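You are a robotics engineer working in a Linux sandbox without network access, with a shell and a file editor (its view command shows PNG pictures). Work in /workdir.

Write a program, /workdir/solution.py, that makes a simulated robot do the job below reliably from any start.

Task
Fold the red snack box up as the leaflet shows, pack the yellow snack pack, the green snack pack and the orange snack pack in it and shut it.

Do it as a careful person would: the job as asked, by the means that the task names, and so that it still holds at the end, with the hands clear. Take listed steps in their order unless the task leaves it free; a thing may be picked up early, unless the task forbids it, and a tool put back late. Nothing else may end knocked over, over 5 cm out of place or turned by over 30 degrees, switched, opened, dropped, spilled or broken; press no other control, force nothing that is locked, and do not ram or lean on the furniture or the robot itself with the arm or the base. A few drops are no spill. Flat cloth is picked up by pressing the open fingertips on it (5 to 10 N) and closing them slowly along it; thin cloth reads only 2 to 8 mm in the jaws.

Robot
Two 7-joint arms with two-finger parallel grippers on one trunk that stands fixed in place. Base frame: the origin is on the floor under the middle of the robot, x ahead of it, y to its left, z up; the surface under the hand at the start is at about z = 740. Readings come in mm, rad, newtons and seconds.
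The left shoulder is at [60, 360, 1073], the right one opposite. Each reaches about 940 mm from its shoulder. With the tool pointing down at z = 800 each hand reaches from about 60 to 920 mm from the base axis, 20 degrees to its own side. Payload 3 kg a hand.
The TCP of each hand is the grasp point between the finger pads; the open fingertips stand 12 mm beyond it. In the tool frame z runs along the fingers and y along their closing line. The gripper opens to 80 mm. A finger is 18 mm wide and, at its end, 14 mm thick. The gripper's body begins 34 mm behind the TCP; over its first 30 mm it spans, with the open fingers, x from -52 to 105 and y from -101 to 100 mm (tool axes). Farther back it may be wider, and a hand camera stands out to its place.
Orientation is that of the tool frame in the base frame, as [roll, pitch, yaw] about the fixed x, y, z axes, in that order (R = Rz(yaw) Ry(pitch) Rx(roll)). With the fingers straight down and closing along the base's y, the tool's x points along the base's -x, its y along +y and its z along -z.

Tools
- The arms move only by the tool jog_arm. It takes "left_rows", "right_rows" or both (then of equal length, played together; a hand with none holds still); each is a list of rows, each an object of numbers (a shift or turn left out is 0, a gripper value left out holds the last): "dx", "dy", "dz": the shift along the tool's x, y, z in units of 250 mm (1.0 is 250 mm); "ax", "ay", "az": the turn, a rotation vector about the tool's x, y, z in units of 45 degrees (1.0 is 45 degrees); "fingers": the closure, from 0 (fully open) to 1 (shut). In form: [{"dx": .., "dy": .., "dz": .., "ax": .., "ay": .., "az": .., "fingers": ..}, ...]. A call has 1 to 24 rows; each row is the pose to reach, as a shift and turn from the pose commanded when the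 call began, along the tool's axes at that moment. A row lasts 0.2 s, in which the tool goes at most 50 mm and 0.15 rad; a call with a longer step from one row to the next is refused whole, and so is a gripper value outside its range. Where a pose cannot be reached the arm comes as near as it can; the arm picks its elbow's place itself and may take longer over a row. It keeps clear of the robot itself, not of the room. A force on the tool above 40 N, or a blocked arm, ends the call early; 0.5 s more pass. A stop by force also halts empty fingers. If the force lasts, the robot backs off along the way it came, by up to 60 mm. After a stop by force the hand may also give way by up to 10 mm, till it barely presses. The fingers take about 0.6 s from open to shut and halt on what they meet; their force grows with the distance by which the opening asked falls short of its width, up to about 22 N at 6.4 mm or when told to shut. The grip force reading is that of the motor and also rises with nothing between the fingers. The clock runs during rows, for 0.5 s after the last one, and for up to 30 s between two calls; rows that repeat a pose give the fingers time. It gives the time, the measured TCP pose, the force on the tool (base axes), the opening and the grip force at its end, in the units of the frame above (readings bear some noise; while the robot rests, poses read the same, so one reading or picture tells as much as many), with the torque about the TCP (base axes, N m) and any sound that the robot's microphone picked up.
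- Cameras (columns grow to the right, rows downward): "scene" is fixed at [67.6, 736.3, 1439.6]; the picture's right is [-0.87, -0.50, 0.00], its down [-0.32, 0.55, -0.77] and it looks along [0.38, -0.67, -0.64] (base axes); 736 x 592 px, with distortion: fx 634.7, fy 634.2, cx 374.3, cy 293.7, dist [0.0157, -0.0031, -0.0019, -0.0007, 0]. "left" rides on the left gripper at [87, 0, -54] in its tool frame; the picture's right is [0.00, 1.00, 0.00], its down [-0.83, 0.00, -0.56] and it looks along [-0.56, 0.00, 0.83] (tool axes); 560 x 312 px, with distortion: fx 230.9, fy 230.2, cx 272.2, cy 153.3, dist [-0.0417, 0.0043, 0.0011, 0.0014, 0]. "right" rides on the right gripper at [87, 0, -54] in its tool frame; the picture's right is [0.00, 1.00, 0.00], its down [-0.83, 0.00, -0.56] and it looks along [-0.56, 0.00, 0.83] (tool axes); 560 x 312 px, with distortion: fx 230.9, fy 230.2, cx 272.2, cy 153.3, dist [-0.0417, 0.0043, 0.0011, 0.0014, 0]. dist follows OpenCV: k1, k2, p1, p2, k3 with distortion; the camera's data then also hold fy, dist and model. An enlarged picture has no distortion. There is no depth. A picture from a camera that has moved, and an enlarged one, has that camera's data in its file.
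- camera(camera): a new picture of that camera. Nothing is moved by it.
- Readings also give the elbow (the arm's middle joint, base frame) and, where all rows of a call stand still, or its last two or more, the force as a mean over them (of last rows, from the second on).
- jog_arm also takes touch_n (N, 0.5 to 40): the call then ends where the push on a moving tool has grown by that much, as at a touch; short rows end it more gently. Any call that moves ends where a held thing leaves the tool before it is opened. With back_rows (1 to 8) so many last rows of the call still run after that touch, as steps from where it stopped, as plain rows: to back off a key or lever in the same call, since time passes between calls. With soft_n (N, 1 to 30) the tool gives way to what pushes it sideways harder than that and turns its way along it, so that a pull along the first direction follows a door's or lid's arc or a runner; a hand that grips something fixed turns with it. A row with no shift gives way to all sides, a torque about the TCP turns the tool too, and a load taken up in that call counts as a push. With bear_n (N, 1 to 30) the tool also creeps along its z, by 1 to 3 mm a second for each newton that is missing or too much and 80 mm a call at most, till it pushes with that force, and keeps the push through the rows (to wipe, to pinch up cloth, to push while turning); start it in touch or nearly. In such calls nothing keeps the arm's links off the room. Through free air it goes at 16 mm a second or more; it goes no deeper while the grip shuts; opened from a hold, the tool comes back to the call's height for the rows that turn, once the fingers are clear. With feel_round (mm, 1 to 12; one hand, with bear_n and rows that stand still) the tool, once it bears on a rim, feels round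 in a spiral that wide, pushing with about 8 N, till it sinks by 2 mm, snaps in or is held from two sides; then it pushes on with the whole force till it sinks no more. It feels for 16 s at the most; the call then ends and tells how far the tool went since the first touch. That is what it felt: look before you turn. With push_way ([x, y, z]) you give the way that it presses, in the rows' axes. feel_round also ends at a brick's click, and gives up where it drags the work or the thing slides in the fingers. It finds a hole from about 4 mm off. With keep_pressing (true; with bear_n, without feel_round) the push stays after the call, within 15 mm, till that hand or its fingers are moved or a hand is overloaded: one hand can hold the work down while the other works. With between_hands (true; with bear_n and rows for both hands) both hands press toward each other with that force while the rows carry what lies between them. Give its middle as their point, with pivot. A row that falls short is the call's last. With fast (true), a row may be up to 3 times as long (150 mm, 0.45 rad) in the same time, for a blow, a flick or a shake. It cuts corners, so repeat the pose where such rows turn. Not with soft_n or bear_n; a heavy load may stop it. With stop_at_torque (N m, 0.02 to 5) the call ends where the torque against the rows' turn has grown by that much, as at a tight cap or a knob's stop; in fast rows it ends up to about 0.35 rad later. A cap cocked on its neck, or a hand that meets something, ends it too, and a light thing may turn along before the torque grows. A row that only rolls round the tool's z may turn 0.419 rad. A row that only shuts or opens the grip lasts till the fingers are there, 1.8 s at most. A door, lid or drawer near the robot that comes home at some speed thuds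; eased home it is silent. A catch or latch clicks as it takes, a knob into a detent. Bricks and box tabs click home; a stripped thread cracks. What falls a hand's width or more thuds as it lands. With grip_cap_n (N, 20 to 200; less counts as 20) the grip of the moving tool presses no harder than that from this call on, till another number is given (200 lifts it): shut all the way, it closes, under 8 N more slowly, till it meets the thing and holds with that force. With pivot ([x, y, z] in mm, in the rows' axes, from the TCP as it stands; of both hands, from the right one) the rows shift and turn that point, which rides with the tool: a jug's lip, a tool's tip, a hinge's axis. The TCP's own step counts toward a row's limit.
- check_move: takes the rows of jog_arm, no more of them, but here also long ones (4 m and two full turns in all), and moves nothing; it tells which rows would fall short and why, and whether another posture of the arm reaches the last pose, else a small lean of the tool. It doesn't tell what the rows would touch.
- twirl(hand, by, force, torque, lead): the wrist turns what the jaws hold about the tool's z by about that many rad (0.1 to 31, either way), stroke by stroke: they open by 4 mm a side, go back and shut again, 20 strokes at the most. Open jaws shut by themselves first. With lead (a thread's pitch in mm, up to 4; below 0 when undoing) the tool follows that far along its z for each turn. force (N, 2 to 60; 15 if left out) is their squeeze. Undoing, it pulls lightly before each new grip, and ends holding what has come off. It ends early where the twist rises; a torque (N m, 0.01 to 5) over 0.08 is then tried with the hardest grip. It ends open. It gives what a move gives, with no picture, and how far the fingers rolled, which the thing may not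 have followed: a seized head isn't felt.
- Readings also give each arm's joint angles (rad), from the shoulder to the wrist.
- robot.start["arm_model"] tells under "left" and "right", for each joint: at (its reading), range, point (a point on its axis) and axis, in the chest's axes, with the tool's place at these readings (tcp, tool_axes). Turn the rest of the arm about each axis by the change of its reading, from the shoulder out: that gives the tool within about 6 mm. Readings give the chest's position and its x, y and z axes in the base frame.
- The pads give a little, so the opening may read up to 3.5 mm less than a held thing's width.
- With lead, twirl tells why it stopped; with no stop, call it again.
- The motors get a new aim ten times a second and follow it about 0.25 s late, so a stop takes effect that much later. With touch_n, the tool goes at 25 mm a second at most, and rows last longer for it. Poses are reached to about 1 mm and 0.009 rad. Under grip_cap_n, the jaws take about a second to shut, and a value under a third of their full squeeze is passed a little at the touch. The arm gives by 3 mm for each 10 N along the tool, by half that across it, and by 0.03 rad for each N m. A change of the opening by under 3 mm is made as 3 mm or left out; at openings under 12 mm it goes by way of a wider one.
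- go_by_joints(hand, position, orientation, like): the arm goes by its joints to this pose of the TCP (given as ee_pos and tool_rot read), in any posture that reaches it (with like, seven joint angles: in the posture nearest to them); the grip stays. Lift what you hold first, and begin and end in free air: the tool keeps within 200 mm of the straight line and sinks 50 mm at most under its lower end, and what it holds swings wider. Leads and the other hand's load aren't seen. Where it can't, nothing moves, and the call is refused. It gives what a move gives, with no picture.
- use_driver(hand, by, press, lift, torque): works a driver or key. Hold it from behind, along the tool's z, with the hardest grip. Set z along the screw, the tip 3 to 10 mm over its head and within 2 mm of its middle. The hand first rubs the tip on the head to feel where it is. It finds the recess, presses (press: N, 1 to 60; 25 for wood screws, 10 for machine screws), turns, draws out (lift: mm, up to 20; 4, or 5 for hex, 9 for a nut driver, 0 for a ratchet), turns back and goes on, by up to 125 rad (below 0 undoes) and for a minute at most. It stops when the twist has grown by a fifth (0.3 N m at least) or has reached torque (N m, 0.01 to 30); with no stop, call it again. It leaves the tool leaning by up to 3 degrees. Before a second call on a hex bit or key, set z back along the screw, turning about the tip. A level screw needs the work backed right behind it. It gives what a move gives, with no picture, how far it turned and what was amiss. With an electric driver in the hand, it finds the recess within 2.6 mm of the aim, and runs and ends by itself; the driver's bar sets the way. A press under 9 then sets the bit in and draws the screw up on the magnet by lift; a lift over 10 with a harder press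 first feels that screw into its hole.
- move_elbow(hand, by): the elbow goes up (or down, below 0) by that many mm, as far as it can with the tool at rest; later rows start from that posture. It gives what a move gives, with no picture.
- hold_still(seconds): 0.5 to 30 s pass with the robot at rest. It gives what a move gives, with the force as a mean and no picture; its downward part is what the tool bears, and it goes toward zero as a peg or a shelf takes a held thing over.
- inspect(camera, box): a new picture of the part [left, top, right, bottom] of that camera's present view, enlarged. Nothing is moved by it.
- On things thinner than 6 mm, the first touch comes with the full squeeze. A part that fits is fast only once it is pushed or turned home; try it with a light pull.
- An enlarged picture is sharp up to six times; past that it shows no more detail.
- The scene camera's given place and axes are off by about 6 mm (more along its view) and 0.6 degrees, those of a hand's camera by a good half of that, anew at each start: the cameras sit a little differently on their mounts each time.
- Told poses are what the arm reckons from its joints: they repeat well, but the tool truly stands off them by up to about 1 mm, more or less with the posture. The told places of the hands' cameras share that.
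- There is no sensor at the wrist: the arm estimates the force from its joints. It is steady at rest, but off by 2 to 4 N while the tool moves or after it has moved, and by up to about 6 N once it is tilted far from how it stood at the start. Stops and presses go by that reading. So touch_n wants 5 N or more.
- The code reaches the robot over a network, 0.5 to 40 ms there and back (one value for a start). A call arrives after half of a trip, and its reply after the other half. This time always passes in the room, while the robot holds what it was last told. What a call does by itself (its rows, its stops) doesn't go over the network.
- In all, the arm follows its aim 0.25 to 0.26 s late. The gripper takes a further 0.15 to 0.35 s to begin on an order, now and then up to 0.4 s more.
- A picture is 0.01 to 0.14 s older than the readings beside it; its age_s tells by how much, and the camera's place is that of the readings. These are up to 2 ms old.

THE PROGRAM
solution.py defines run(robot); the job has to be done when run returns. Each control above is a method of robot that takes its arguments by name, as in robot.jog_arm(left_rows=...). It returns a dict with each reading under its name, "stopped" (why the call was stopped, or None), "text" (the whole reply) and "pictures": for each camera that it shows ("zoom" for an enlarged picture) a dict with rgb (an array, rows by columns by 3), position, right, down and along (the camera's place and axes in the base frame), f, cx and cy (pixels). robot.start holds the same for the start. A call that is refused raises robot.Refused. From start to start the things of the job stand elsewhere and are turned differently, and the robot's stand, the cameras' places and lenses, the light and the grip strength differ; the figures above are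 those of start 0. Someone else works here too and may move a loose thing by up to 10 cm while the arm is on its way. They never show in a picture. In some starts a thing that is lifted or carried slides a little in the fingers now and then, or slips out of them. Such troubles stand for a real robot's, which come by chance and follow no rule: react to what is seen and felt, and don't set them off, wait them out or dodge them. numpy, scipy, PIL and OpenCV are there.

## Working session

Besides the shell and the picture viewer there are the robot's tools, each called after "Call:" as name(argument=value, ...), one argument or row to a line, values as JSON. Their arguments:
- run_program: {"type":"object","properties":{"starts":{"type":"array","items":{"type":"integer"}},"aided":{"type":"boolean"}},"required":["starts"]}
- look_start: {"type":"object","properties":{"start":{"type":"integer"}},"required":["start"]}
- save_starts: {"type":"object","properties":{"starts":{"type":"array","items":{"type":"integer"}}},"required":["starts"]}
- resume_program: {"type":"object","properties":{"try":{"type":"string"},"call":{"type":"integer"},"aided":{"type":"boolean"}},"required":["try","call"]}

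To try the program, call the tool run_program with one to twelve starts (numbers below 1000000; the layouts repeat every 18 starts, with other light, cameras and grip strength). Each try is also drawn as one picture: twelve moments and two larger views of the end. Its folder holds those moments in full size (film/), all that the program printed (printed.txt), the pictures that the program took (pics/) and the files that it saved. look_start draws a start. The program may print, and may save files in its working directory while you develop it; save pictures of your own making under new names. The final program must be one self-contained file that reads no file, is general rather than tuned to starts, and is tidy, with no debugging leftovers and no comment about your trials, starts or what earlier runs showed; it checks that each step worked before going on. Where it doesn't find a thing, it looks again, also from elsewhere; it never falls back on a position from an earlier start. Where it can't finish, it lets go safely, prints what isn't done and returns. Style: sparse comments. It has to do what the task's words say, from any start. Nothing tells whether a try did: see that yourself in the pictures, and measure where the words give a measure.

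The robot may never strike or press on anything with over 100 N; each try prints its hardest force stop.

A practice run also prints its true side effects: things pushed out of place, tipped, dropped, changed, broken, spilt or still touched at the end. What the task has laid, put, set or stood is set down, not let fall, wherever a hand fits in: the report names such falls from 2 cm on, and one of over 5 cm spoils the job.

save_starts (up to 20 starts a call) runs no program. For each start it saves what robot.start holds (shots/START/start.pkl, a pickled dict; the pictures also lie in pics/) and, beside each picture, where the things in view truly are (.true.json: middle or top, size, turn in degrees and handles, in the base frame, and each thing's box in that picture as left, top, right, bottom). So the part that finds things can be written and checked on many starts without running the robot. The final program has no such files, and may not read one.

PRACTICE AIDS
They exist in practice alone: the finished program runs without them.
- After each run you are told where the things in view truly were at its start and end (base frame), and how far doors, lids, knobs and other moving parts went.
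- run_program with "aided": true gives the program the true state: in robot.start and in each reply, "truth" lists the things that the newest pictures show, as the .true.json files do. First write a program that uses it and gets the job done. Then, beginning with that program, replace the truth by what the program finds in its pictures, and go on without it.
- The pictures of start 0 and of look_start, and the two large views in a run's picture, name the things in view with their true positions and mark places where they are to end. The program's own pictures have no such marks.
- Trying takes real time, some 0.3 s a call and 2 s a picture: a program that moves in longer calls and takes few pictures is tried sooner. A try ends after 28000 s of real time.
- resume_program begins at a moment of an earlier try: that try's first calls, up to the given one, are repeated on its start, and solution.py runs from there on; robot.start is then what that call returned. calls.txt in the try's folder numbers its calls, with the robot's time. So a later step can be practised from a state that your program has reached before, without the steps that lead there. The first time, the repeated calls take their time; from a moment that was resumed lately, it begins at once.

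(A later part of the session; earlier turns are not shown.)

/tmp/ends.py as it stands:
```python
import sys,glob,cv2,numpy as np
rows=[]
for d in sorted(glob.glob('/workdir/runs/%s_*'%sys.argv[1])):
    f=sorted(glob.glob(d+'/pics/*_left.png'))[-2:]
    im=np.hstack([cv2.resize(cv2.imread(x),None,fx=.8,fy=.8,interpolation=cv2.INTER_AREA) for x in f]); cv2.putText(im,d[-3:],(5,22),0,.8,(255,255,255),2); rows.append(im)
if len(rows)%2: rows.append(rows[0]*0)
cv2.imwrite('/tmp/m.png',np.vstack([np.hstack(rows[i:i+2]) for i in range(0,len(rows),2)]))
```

Call:
run_program(
  starts=[144,145,146,147,148,161],
)

```text
start 144: the program ran to its end; ended at 972 s after 464 calls; force stops 0; side effects: none; picture: runs/106_start144/film.png
truly, at the start (base frame, mm): red snack box middle [435.0, 100.0, 753.0], turned -6.0 degrees; yellow snack pack middle [572.0, -180.0, 762.0], turned -95.0 degrees; red snack box inside top [435.0, 102.0, 755.0], turned -6.0 degrees; green snack pack middle [419.0, -254.0, 762.0], turned -88.0 degrees; orange snack pack middle [360.0, -230.0, 762.0], turned -89.0 degrees; red snack box inner wall middle [418.0, -71.0, 753.0], turned to 0.0 degrees (shut 90.0, open 0.0); red snack box wall top middle [421.0, -43.0, 753.0], turned to -0.0 degrees (shut 90.0, open 0.0); red snack box right side middle [545.0, 90.0, 753.0], turned to 0.0 degrees (shut 90.0, open 0.0); order box board middle [445.0, 70.0, 746.0], turned -90.0 degrees; red snack box right front ear middle [534.0, -27.0, 753.0], turned to -0.0 degrees (shut 90.0, open 0.0); red snack box back wall middle [446.0, 216.0, 753.0], turned to -0.0 degrees (shut 90.0, open 0.0); red snack box front wall middle [424.0, -15.0, 753.0], turned to -0.0 degrees (shut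 90.0, open 0.0); red snack box right back ear middle [556.0, 205.0, 753.0], turned to 0.0 degrees (shut 90.0, open 0.0); red snack box left side middle [324.0, 111.0, 753.0], turned to 0.0 degrees (shut 90.0, open 0.0); red snack box left back ear middle [335.0, 226.0, 753.0], turned to 0.0 degrees (shut 90.0, open 0.0); red snack box left front ear middle [313.0, -6.0, 753.0], turned to -0.0 degrees (shut 90.0, open 0.0)
truly, at the end (base frame, mm): red snack box inside top [453.0, -77.0, 755.0], turned 0.0 degrees; red snack box wall top middle [452.0, -167.0, 803.0], turned to 85.4 degrees (shut 90.0, open 0.0); red snack box front wall middle [452.0, -171.0, 778.0], turned to 89.4 degrees (shut 90.0, open 0.0); red snack box inner wall middle [452.0, -164.0, 779.0], turned to 93.8 degrees (shut 90.0, open 0.0); red snack box lid flap middle [452.0, -159.0, 780.0], turned to 87.1 degrees (shut 90.0, open 0.0); red snack box lid middle [453.0, -72.0, 801.0], turned to 92.8 degrees (shut 90.0, open 0.0); red snack box left lid wing middle [371.0, -75.0, 782.0], turned to 90.6 degrees (shut 90.0, open 0.0); red snack box left side middle [367.0, -78.0, 778.0], turned to 91.4 degrees (shut 90.0, open 0.0); red snack box right side middle [539.0, -80.0, 778.0], turned to 90.3 degrees (shut 90.0, open 0.0); red snack box back wall middle [454.0, 14.0, 778.0], turned to 88.1 degrees (shut 90.0, open 0.0)
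truly, parts that move: red snack box inner wall turns from 90 (shut) to 0 (open) degrees: 0 at the start, -0.6 to 108.9 on the way, 93.8 at the end; red snack box wall top turns from 90 (shut) to 0 (open) degrees: -0 at the start, -0.1 to 98.4 on the way, 85.4 at the end; red snack box right side turns from 90 (shut) to 0 (open) degrees: 0 at the start, 0 to 155 on the way, 90.3 at the end; red snack box right front ear turns from 90 (shut) to 0 (open) degrees: -0 at the start, -52.7 to 153.1 on the way, 89.6 at the end; red snack box back wall turns from 90 (shut) to 0 (open) degrees: -0 at the start, -0.4 to 90.5 on the way, 88.1 at the end; red snack box front wall turns from 90 (shut) to 0 (open) degrees: -0 at the start, -2.3 to 90.5 on the way, 89.4 at the end; red snack box right back ear turns from 90 (shut) to 0 (open) degrees: 0 at the start, -59.5 to 153.2 on the way, 89.5 at the end; red snack box left side turns from 90 (shut) to 0 (open) degrees: 0 at the start, 0 to 158.9 on the way, 91.4 at the end

start 145: the program ran to its end; ended at 959 s after 453 calls; force stops 1, the hardest at 40 N; side effects: none; picture: runs/106_start145/film.png
truly, at the start (base frame, mm): red snack box middle [436.0, 122.0, 753.0], turned 0.0 degrees; yellow snack pack middle [596.0, -211.0, 762.0], turned 39.0 degrees; red snack box inside top [436.0, 123.0, 755.0], turned 0.0 degrees; green snack pack middle [434.0, -172.0, 762.0], turned -92.0 degrees; orange snack pack middle [322.0, -156.0, 762.0], turned -100.0 degrees; red snack box right back ear middle [548.0, 237.0, 753.0], turned to 0.0 degrees (shut 90.0, open 0.0); red snack box right lid wing middle [539.0, 351.0, 753.0], turned to 0.0 degrees (shut 90.0, open 0.0); red snack box right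 side middle [547.0, 121.0, 753.0], turned to 0.0 degrees (shut 90.0, open 0.0); red snack box back wall middle [437.0, 238.0, 753.0], turned to -0.0 degrees (shut 90.0, open 0.0); red snack box lid middle [438.0, 349.0, 753.0], turned to 0.0 degrees (shut 90.0, open 0.0); order box board middle [436.0, 128.0, 746.0], turned -90.0 degrees; red snack box lid flap middle [439.0, 455.0, 753.0], turned to 0.0 degrees (shut 90.0, open 0.0); order box leaflet middle [808.0, 16.0, 873.0], turned -90.0 degrees; red snack box right front ear middle [546.0, 3.0, 753.0], turned to -0.0 degrees (shut 90.0, open 0.0); red snack box inner wall middle [435.0, -50.0, 753.0], turned to 0.0 degrees (shut 90.0, open 0.0); red snack box left lid wing middle [337.0, 353.0, 753.0], turned to 0.0 degrees (shut 90.0, open 0.0)
truly, at the end (base frame, mm): red snack box inside top [442.0, -76.0, 755.0], turned -1.0 degrees; red snack box wall top middle [440.0, -167.0, 803.0], turned to 84.2 degrees (shut 90.0, open 0.0); red snack box front wall middle [440.0, -170.0, 778.0], turned to 89.4 degrees (shut 90.0, open 0.0); red snack box inner wall middle [440.0, -163.0, 779.0], turned to 94.9 degrees (shut 90.0, open 0.0); red snack box lid flap middle [440.0, -158.0, 782.0], turned to 86.9 degrees (shut 90.0, open 0.0); red snack box lid middle [442.0, -71.0, 802.0], turned to 92.8 degrees (shut 90.0, open 0.0); red snack box right lid wing middle [522.0, -76.0, 783.0], turned to 95.0 degrees (shut 90.0, open 0.0); red snack box right side middle [528.0, -80.0, 778.0], turned to 90.3 degrees (shut 90.0, open 0.0); red snack box left lid wing middle [360.0, -73.0, 783.0], turned to 92.4 degrees (shut 90.0, open 0.0); red snack box left side middle [356.0, -77.0, 778.0], turned to 91.4 degrees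 (shut 90.0, open 0.0); red snack box back wall middle [443.0, 15.0, 778.0], turned to 87.4 degrees (shut 90.0, open 0.0)
truly, parts that move: red snack box right back ear turns from 90 (shut) to 0 (open) degrees: 0 at the start, -59.5 to 153.1 on the way, 89.4 at the end; red snack box right lid wing turns from 90 (shut) to 0 (open) degrees: 0 at the start, 0 to 164.2 on the way, 95 at the end; red snack box right side turns from 90 (shut) to 0 (open) degrees: 0 at the start, 0 to 154.9 on the way, 90.3 at the end; red snack box back wall turns from 90 (shut) to 0 (open) degrees: -0 at the start, -0.4 to 90.5 on the way, 87.4 at the end; red snack box lid turns from 90 (shut) to 0 (open) degrees: 0 at the start, -1.4 to 92.9 on the way, 92.8 at the end; red snack box lid flap turns from 90 (shut) to 0 (open) degrees: 0 at the start, 0 to 130.4 on the way, 86.9 at the end; red snack box right front ear turns from 90 (shut) to 0 (open) degrees: -0 at the start, -52.4 to 154.1 on the way, 89.6 at the end; red snack box inner wall turns from 90 (shut) to 0 (open) degrees: 0 at the start, 0 to 101.5 on the way, 94.9 at the end
draw the blank clear: stopped in row 6 (left hand): the force on the tool passed its limit at 40 N (the readings are from after the stop); the commanded pose is now the measured one

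start 146: the program ran to its end; ended at 958 s after 444 calls; force stops 1, the hardest at 40 N; side effects: none; picture: runs/106_start146/film.png
truly, at the start (base frame, mm): red snack box middle [447.0, 275.0, 753.0], turned -5.0 degrees; yellow snack pack middle [596.0, -65.0, 762.0], turned -53.0 degrees; red snack box inside top [447.0, 277.0, 755.0], turned -5.0 degrees; green snack pack middle [489.0, -92.0, 762.0], turned -92.0 degrees; orange snack pack middle [359.0, -80.0, 762.0], turned -108.0 degrees; red snack box back wall middle [458.0, 391.0, 753.0], turned to -0.0 degrees (shut 90.0, open 0.0); red snack box left back ear middle [347.0, 401.0, 753.0], turned to 0.0 degrees (shut 90.0, open 0.0); red snack box left side middle [336.0, 286.0, 753.0], turned to 0.0 degrees (shut 90.0, open 0.0); red snack box right back ear middle [568.0, 380.0, 753.0], turned to 0.0 degrees (shut 90.0, open 0.0); red snack box right side middle [558.0, 265.0, 753.0], turned to 0.0 degrees (shut 90.0, open 0.0); order box board middle [490.0, 208.0, 746.0], turned -90.0 degrees; red snack box lid middle [468.0, 502.0, 753.0], turned to 0.0 degrees (shut 90.0, open 0.0); red snack box left lid wing middle [368.0, 514.0, 753.0], turned to 0.0 degrees (shut 90.0, open 0.0); red snack box front wall middle [436.0, 160.0, 753.0], turned to -0.0 degrees (shut 90.0, open 0.0); red snack box left front ear middle [325.0, 169.0, 753.0], turned to -0.0 degrees (shut 90.0, open 0.0); red snack box wall top middle [433.0, 132.0, 753.0], turned to -0.0 degrees (shut 90.0, open 0.0)
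truly, at the end (base frame, mm): red snack box inside top [423.0, -55.0, 755.0], turned 0.0 degrees; red snack box wall top middle [423.0, -145.0, 803.0], turned to 84.7 degrees (shut 90.0, open 0.0); red snack box front wall middle [423.0, -149.0, 778.0], turned to 89.4 degrees (shut 90.0, open 0.0); red snack box inner wall middle [423.0, -142.0, 779.0], turned to 94.5 degrees (shut 90.0, open 0.0); red snack box lid middle [423.0, -50.0, 799.0], turned to 94.4 degrees (shut 90.0, open 0.0); red snack box right side middle [509.0, -57.0, 778.0], turned to 90.5 degrees (shut 90.0, open 0.0); red snack box left side middle [337.0, -57.0, 778.0], turned to 91.4 degrees (shut 90.0, open 0.0); red snack box left lid wing middle [341.0, -52.0, 780.0], turned to 89.6 degrees (shut 90.0, open 0.0); order box board middle [490.0, 208.0, 746.0], turned -90.0 degrees
truly, parts that move: red snack box back wall turns from 90 (shut) to 0 (open) degrees: -0 at the start, -0.6 to 90.5 on the way, 87.6 at the end; red snack box left back ear turns from 90 (shut) to 0 (open) degrees: 0 at the start, -70 to 154 on the way, 89.6 at the end; red snack box left side turns from 90 (shut) to 0 (open) degrees: 0 at the start, 0 to 158.3 on the way, 91.4 at the end; red snack box right back ear turns from 90 (shut) to 0 (open) degrees: 0 at the start, -60.4 to 152.3 on the way, 89.5 at the end; red snack box right side turns from 90 (shut) to 0 (open) degrees: 0 at the start, 0 to 155.2 on the way, 90.5 at the end; red snack box lid turns from 90 (shut) to 0 (open) degrees: 0 at the start, -1.6 to 94.4 on the way, 94.4 at the end; red snack box left lid wing turns from 90 (shut) to 0 (open) degrees: 0 at the start, 0 to 160.4 on the way, 89.6 at the end; red snack box front wall turns from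 90 (shut) to 0 (open) degrees: -0 at the start, -0 to 90.5 on the way, 89.4 at the end
draw the blank clear: stopped in row 17 (left hand): the force on the tool passed its limit at 40 N (the readings are from after the stop); the commanded pose is now the measured one

start 147: the program ran to its end; ended at 945 s after 444 calls; force stops 0; side effects: none; picture: runs/106_start147/film.png
truly, at the start (base frame, mm): red snack box middle [432.0, 202.0, 753.0], turned 0.0 degrees; yellow snack pack middle [563.0, -95.0, 762.0], turned -63.0 degrees; red snack box inside top [432.0, 203.0, 755.0], turned 0.0 degrees; green snack pack middle [431.0, -92.0, 762.0], turned -92.0 degrees; orange snack pack middle [294.0, -81.0, 762.0], turned -100.0 degrees; red snack box right back ear middle [543.0, 317.0, 753.0], turned to 0.0 degrees (shut 90.0, open 0.0); red snack box back wall middle [432.0, 318.0, 753.0], turned to -0.0 degrees (shut 90.0, open 0.0); red snack box right lid wing middle [533.0, 432.0, 753.0], turned to 0.0 degrees (shut 90.0, open 0.0); red snack box lid middle [432.0, 429.0, 753.0], turned to 0.0 degrees (shut 90.0, open 0.0); red snack box right side middle [543.0, 201.0, 753.0], turned to 0.0 degrees (shut 90.0, open 0.0); order box board middle [432.0, 208.0, 746.0], turned -90.0 degrees; order box leaflet middle [800.0, 113.0, 873.0], turned -72.0 degrees; red snack box left back ear middle [321.0, 318.0, 753.0], turned to 0.0 degrees (shut 90.0, open 0.0); red snack box left lid wing middle [331.0, 432.0, 753.0], turned to 0.0 degrees (shut 90.0, open 0.0); red snack box lid flap middle [432.0, 535.0, 753.0], turned to 0.0 degrees (shut 90.0, open 0.0); red snack box left side middle [320.0, 202.0, 753.0], turned to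 0.0 degrees (shut 90.0, open 0.0)
truly, at the end (base frame, mm): red snack box inside top [441.0, -55.0, 755.0], turned 0.0 degrees; red snack box wall top middle [440.0, -145.0, 803.0], turned to 84.8 degrees (shut 90.0, open 0.0); red snack box front wall middle [440.0, -148.0, 778.0], turned to 89.4 degrees (shut 90.0, open 0.0); red snack box inner wall middle [440.0, -141.0, 779.0], turned to 94.3 degrees (shut 90.0, open 0.0); red snack box lid flap middle [440.0, -137.0, 778.0], turned to 86.5 degrees (shut 90.0, open 0.0); red snack box lid middle [441.0, -50.0, 800.0], turned to 93.3 degrees (shut 90.0, open 0.0); red snack box right lid wing middle [521.0, -53.0, 781.0], turned to 95.0 degrees (shut 90.0, open 0.0); red snack box right side middle [527.0, -57.0, 778.0], turned to 90.7 degrees (shut 90.0, open 0.0); red snack box left side middle [355.0, -56.0, 778.0], turned to 90.9 degrees (shut 90.0, open 0.0); red snack box left lid wing middle [359.0, -52.0, 781.0], turned to 91.4 degrees (shut 90.0, open 0.0); order box board middle [432.0, 209.0, 746.0], turned -90.0 degrees
truly, parts that move: red snack box right back ear turns from 90 (shut) to 0 (open) degrees: 0 at the start, -61 to 153 on the way, 89.5 at the end; red snack box back wall turns from 90 (shut) to 0 (open) degrees: -0 at the start, -0.3 to 90.5 on the way, 88.1 at the end; red snack box right lid wing turns from 90 (shut) to 0 (open) degrees: 0 at the start, 0 to 164 on the way, 95 at the end; red snack box lid turns from 90 (shut) to 0 (open) degrees: 0 at the start, -1.6 to 93.3 on the way, 93.3 at the end; red snack box right side turns from 90 (shut) to 0 (open) degrees: 0 at the start, 0 to 155.4 on the way, 90.7 at the end; red snack box left back ear turns from 90 (shut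) to 0 (open) degrees: 0 at the start, -68.4 to 153.8 on the way, 89.8 at the end; red snack box left lid wing turns from 90 (shut) to 0 (open) degrees: 0 at the start, 0 to 159.5 on the way, 91.4 at the end; red snack box lid flap turns from 90 (shut) to 0 (open) degrees: 0 at the start, 0 to 130.5 on the way, 86.5 at the end

start 148: the program ran to its end; ended at 923 s after 438 calls; force stops 0; side effects: none; picture: runs/106_start148/film.png
truly, at the start (base frame, mm): red snack box middle [495.0, 63.0, 753.0], turned 0.0 degrees; yellow snack pack middle [547.0, -252.0, 762.0], turned 86.0 degrees; red snack box inside top [495.0, 65.0, 755.0], turned 0.0 degrees; green snack pack middle [651.0, -264.0, 762.0], turned 78.0 degrees; orange snack pack middle [365.0, -304.0, 762.0], turned 155.0 degrees; order box board middle [495.0, 70.0, 746.0], turned -90.0 degrees; red snack box left side middle [384.0, 63.0, 753.0], turned to 0.0 degrees (shut 90.0, open 0.0); red snack box back wall middle [495.0, 180.0, 753.0], turned to -0.0 degrees (shut 90.0, open 0.0); red snack box right side middle [606.0, 64.0, 753.0], turned to 0.0 degrees (shut 90.0, open 0.0); red snack box front wall middle [495.0, -53.0, 753.0], turned to -0.0 degrees (shut 90.0, open 0.0); red snack box left back ear middle [384.0, 179.0, 753.0], turned to 0.0 degrees (shut 90.0, open 0.0); red snack box wall top middle [495.0, -81.0, 753.0], turned to -0.0 degrees (shut 90.0, open 0.0); red snack box right back ear middle [606.0, 179.0, 753.0], turned to 0.0 degrees (shut 90.0, open 0.0); red snack box left front ear middle [384.0, -54.0, 753.0], turned to -0.0 degrees (shut 90.0, open 0.0); red snack box right front ear middle [606.0, -54.0, 753.0], turned to -0.0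 degrees (shut 90.0, open 0.0); red snack box inner wall middle [495.0, -108.0, 753.0], turned to 0.0 degrees (shut 90.0, open 0.0)
truly, at the end (base frame, mm): red snack box inside top [427.0, -77.0, 755.0], turned -1.0 degrees; red snack box wall top middle [425.0, -168.0, 803.0], turned to 85.7 degrees (shut 90.0, open 0.0); red snack box front wall middle [425.0, -171.0, 778.0], turned to 89.4 degrees (shut 90.0, open 0.0); red snack box inner wall middle [425.0, -164.0, 779.0], turned to 93.5 degrees (shut 90.0, open 0.0); red snack box lid flap middle [426.0, -159.0, 778.0], turned to 85.8 degrees (shut 90.0, open 0.0); red snack box lid middle [427.0, -72.0, 800.0], turned to 93.9 degrees (shut 90.0, open 0.0); red snack box right side middle [513.0, -80.0, 778.0], turned to 90.2 degrees (shut 90.0, open 0.0); red snack box right lid wing middle [507.0, -76.0, 781.0], turned to 94.0 degrees (shut 90.0, open 0.0); red snack box left side middle [341.0, -78.0, 778.0], turned to 91.4 degrees (shut 90.0, open 0.0); red snack box left lid wing middle [344.0, -74.0, 781.0], turned to 89.6 degrees (shut 90.0, open 0.0); red snack box back wall middle [428.0, 14.0, 778.0], turned to 87.5 degrees (shut 90.0, open 0.0)
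truly, parts that move: red snack box left side turns from 90 (shut) to 0 (open) degrees: 0 at the start, 0 to 158.8 on the way, 91.4 at the end; red snack box back wall turns from 90 (shut) to 0 (open) degrees: -0 at the start, -0.8 to 90.5 on the way, 87.5 at the end; red snack box right side turns from 90 (shut) to 0 (open) degrees: 0 at the start, 0 to 154.8 on the way, 90.2 at the end; red snack box front wall turns from 90 (shut) to 0 (open) degrees: -0 at the start, -1.1 to 90.5 on the way, 89.4 at the end; red snack box left back ear turns from 90 (shut) to 0 (open) degrees: 0 at the start, -71.7 to 152.5 on the way, 89.5 at the end; red snack box wall top turns from 90 (shut) to 0 (open) degrees: -0 at the start, -0 to 98.5 on the way, 85.7 at the end; red snack box right back ear turns from 90 (shut) to 0 (open) degrees: 0 at the start, -59.1 to 152.5 on the way, 89.4 at the end; red snack box left front ear turns from 90 (shut) to 0 (open) degrees: -0 at the start, -70.4 to 154.5 on the way, 89.6 at the end

start 161: the program ran to its end; ended at 945 s after 452 calls; force stops 0; side effects: none; picture: runs/106_start161/film.png
truly, at the start (base frame, mm): red snack box middle [512.0, 243.0, 753.0], turned -2.0 degrees; yellow snack pack middle [623.0, -132.0, 762.0], turned -87.0 degrees; red snack box inside top [512.0, 244.0, 755.0], turned -2.0 degrees; green snack pack middle [554.0, -160.0, 762.0], turned 80.0 degrees; orange snack pack middle [459.0, -28.0, 762.0], turned -144.0 degrees; red snack box back wall middle [516.0, 359.0, 753.0], turned to -0.0 degrees (shut 90.0, open 0.0); red snack box left back ear middle [406.0, 362.0, 753.0], turned to 0.0 degrees (shut 90.0, open 0.0); red snack box left side middle [401.0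, 246.0, 753.0], turned to 0.0 degrees (shut 90.0, open 0.0); red snack box right back ear middle [627.0, 354.0, 753.0], turned to 0.0 degrees (shut 90.0, open 0.0); red snack box lid middle [520.0, 470.0, 753.0], turned to -0.0 degrees (shut 90.0, open 0.0); red snack box right side middle [623.0, 239.0, 753.0], turned to 0.0 degrees (shut 90.0, open 0.0); red snack box left lid wing middle [419.0, 476.0, 753.0], turned to 0.0 degrees (shut 90.0, open 0.0); red snack box right lid wing middle [622.0, 469.0, 753.0], turned to 0.0 degrees (shut 90.0, open 0.0); order box board middle [539.0, 168.0, 746.0], turned -90.0 degrees; red snack box front wall middle [508.0, 126.0, 753.0], turned to -0.0 degrees (shut 90.0, open 0.0); red snack box inner wall middle [506.0, 71.0, 753.0], turned to 0.0 degrees (shut 90.0, open 0.0)
truly, at the end (base frame, mm): red snack box inside top [472.0, -75.0, 755.0], turned -1.0 degrees; red snack box wall top middle [470.0, -166.0, 803.0], turned to 84.1 degrees (shut 90.0, open 0.0); red snack box front wall middle [470.0, -169.0, 778.0], turned to 89.4 degrees (shut 90.0, open 0.0); red snack box inner wall middle [471.0, -162.0, 779.0], turned to 95.0 degrees (shut 90.0, open 0.0); red snack box lid flap middle [471.0, -157.0, 776.0], turned to 85.2 degrees (shut 90.0, open 0.0); red snack box lid middle [472.0, -70.0, 799.0], turned to 94.5 degrees (shut 90.0, open 0.0); red snack box left side middle [386.0, -76.0, 778.0], turned to 90.8 degrees (shut 90.0, open 0.0); red snack box left lid wing middle [391.0, -71.0, 780.0], turned to 92.4 degrees (shut 90.0, open 0.0); red snack box right side middle [558.0, -79.0, 778.0], turned to 90.6 degrees (shut 90.0, open 0.0); red snack box back wall middle [473.0, 15.0, 778.0], turned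 to 87.6 degrees (shut 90.0, open 0.0); order box board middle [540.0, 168.0, 746.0], turned -90.0 degrees
truly, parts that move: red snack box back wall turns from 90 (shut) to 0 (open) degrees: -0 at the start, -0.4 to 90.5 on the way, 87.6 at the end; red snack box left back ear turns from 90 (shut) to 0 (open) degrees: 0 at the start, -67.6 to 154.2 on the way, 89.5 at the end; red snack box left side turns from 90 (shut) to 0 (open) degrees: 0 at the start, 0 to 157.6 on the way, 90.8 at the end; red snack box right back ear turns from 90 (shut) to 0 (open) degrees: 0 at the start, -60.2 to 153.4 on the way, 89.5 at the end; red snack box lid turns from 90 (shut) to 0 (open) degrees: -0 at the start, -1.4 to 94.5 on the way, 94.5 at the end; red snack box right side turns from 90 (shut) to 0 (open) degrees: 0 at the start, 0 to 155.2 on the way, 90.6 at the end; red snack box left lid wing turns from 90 (shut) to 0 (open) degrees: 0 at the start, 0 to 159.7 on the way, 92.4 at the end; red snack box right lid wing turns from 90 (shut) to 0 (open) degrees: 0 at the start, 0 to 164.7 on the way, 95.4 at the end
```

```bash
cd /workdir; python3 /tmp/ends.py 106; cmp solution.py dev/old/final7.py && cmp solution.py runs/106_start161/solution.py && echo same; sed -n '1,8p;1005,1085p;1322,1345p' solution.py
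```

```text
same
"""Folds the snack box, packs it and shuts it.

Places on the box are (u, v, z) in mm from the middle of its base: u away from the robot,
v towards the lid, z up from the board. Angles are in degrees.
"""
from contextlib import suppress

import cv2


def handy(x):
    """The greatest y at which the right hand has easy reach over the whole tray."""
    return np.interp(x, (500, 600), (150, 70))


class Job:
    def __init__(self, robot):
        self.b = Bot(robot)
        self.box = {"x": 500.0, "y": 100.0, "z": TABLE + BOARD[2], "yaw": 0.0}
        self.board = None
        self.packs = {}

    @property
    def F(self):
        return frame_of(self.box)

    def views(self, hand, target, *looks):
        """A view of the target for each look (distance, yaw, lean) that the arm can take."""
        self.b.park("left" if hand == "right" else "right")
        for look in looks:
            with suppress(Trouble):
                self.b.fly(hand, aim(target, *look))
                yield self.b.look(hand)

    def fit(self, view, panels=(), or_else=(), enough=0.8):
        # Till the survey is made, a free height takes up the camera's error.
        free = PLACE + panels + (() if self.board else ("z",))
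        fits = [fit_box([view], {**self.box, **dict(zip(panels, angles))}, free) for angles in ((), *or_else)]
        if max(share for _, share in fits) < 0.88:
            fits += [fit_box([view], search_box(view, state, panels), free) for state, _ in fits]
        fits[1:] = [fit for fit in fits[1:] if all(-15 < fit[0][name] < 135 or "ear" in name for name in panels)]
        state, share = min(fits, key=lambda fit: view.mismatch(fit[0]) + 2000 * (fit is not fits[0]))
        if share > enough:
            self.box = {**state, "z": self.box["z"], **{name: min(state.get(name, 0), 96) for name in SIDES}}
        return share > enough

    def see(self, *panels, hand="left", v=40, first=0, or_else=()):
        """Brings the box's place and the angles of these panels up to date; or_else lists other angles to expect."""
        for k, look in enumerate((LOOKS[hand] * 3)[first:first + 6]):
            before = self.F
            for view in self.views(hand, before.world((0, v, 0)), look):
                if self.fit(view, panels, or_else, 0.8 - 0.035 * k) and np.linalg.norm(self.F.o - before.o) < 40:
                    return view
        raise Trouble("the box is not to be made out")

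    def let_go(self):
        """Frees the hands; one that holds the card down does so till the other is clear."""
        b = self.b
        for h in sorted(HANDS, key=lambda h: h == b.holder):
            if b.pose(h)[0][2] < 900:
                if h != b.holder:
                    with suppress(Trouble):
                        if b.opening(h) > 1.2:
                            b.grip(h, min(80, b.opening(h) + 45))
                        b.shift(h, -45 * b.cmd[h][1][:, 2], 15)
                try:
                    b.release(h)
                except Trouble:
                    with suppress(Trouble):
                        b.shift(h, vec(20, np.sign(SHOULDER[h][1]) * 60, 40), 20)
                        b.release(h)

    def repeat(self, what, act, done, whole=False):
        """Acts until `done` finds the step done. With `whole`, one that got done by a mishap is done over once."""
        for left in reversed(range(TRIES)):
            mishap = False
            try:
                act()
            except Trouble as why:
                print(f"{what}: {why}")
                self.let_go()
                mishap = True
            if done():
                if not (mishap and whole and left):
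                    return
                whole = False
        raise Trouble(f"could not {what}")

    def survey(self):

        self.repeat("shut the lid", close, closed)


def run(robot):
    job = Job(robot)
    steps = [("find the blank", job.survey), ("draw the blank clear", job.place_blank),
             ("fold the sides", job.fold_sides), ("fold the ears", job.fold_ears),
             ("lock the front wall", job.fold_front), ("fold the back wall", job.fold_back),
             ("pack the snacks", job.pack), ("fold the wings and the flap", job.fold_lid), ("shut the lid", job.shut)]
    try:
        while steps:
            steps[0][1]()
            steps.pop(0)
    except Exception as why:
        print(f"Stopped: {why}. Not done: {', '.join(name for name, _ in steps)}.")
    try:
        job.let_go()
        for h in HANDS:
            job.b.park(h)
    except Trouble as why:
        print(f"The hands are not parked: {why}")
```

View /tmp/m.png

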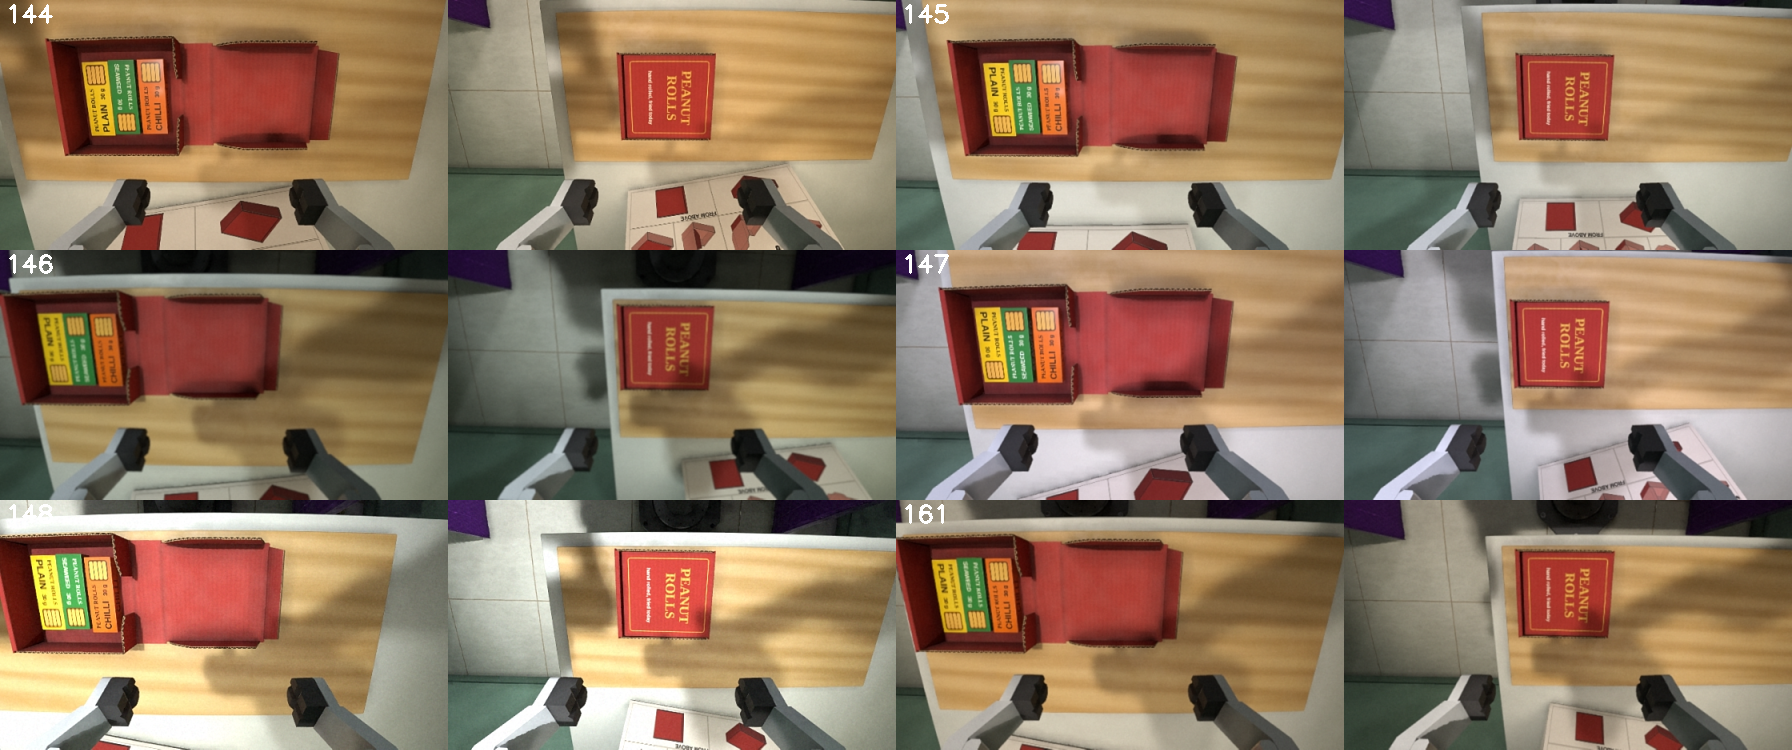

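```bash
cd /workdir && cmp solution.py dev/old/final7.py && echo identical && python3 -m py_compile solution.py && echo compiles && wc -l solution.py && grep -nE "truth|open\(|imwrite|pickle|\.save\(|np\.load" solution.py; grep -n "#" solution.py | head -60; sed -n '/^def run/,$p' solution.py
```

```text
identical
compiles
1343 solution.py
901:def lay_open(b, F, start):
1268:        self.repeat("lay the lid open", lambda: lay_open(self.b, self.F, raised(self.box)),
160:                # Any stop by force ends the push of the hand that holds the card down.
240:# ---------------------------------------------------------------- seeing
256:# name: (parent, a point on the hinge, the way from the hinge, outline when flat)
267:# Panels that there are two of, as they lie at the far end.
432:    # Fill in the print, then drop the fringes of edges between other colours, and what is too large.
519:        # The slot in the base is a brown line, too.
526:# ---------------------------------------------------------------- folding
596:    # Friction lifts the edge; it stays high enough for the finger to get under it.
615:        # This edge overhangs the board.
685:        # As with the sides, friction lifts the edge till it stays high enough to get under.
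704:    # The pinch jerks the card sideways, so the hand that holds it down only hovers from here on.
707:        # Rocking takes the tabs' weight off the base.
770:# ---------------------------------------------------------------- packing
773:# The tray's walls, thickened by the slant of the fingers; the back is open between the ears.
841:# ---------------------------------------------------------------- shutting
887:    # Tipping the tray raises the lid's end to where the jaws can take it in.
990:# ---------------------------------------------------------------- the job
996:# distance, yaw and lean of the hands' looks at the box
999:# the same for the flat blank and for the packs, each after the v that is looked at
1032:        # Till the survey is made, a free height takes up the camera's error.
1210:                # It has stayed low: a pack may have come to lie in the way.
1228:                # It may lie on top of the others.
def run(robot):
    job = Job(robot)
    steps = [("find the blank", job.survey), ("draw the blank clear", job.place_blank),
             ("fold the sides", job.fold_sides), ("fold the ears", job.fold_ears),
             ("lock the front wall", job.fold_front), ("fold the back wall", job.fold_back),
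             ("pack the snacks", job.pack), ("fold the wings and the flap", job.fold_lid), ("shut the lid", job.shut)]
    try:
        while steps:
            steps[0][1]()
            steps.pop(0)
    except Exception as why:
        print(f"Stopped: {why}. Not done: {', '.join(name for name, _ in steps)}.")
    try:
        job.let_go()
        for h in HANDS:
            job.b.park(h)
    except Trouble as why:
        print(f"The hands are not parked: {why}")
```

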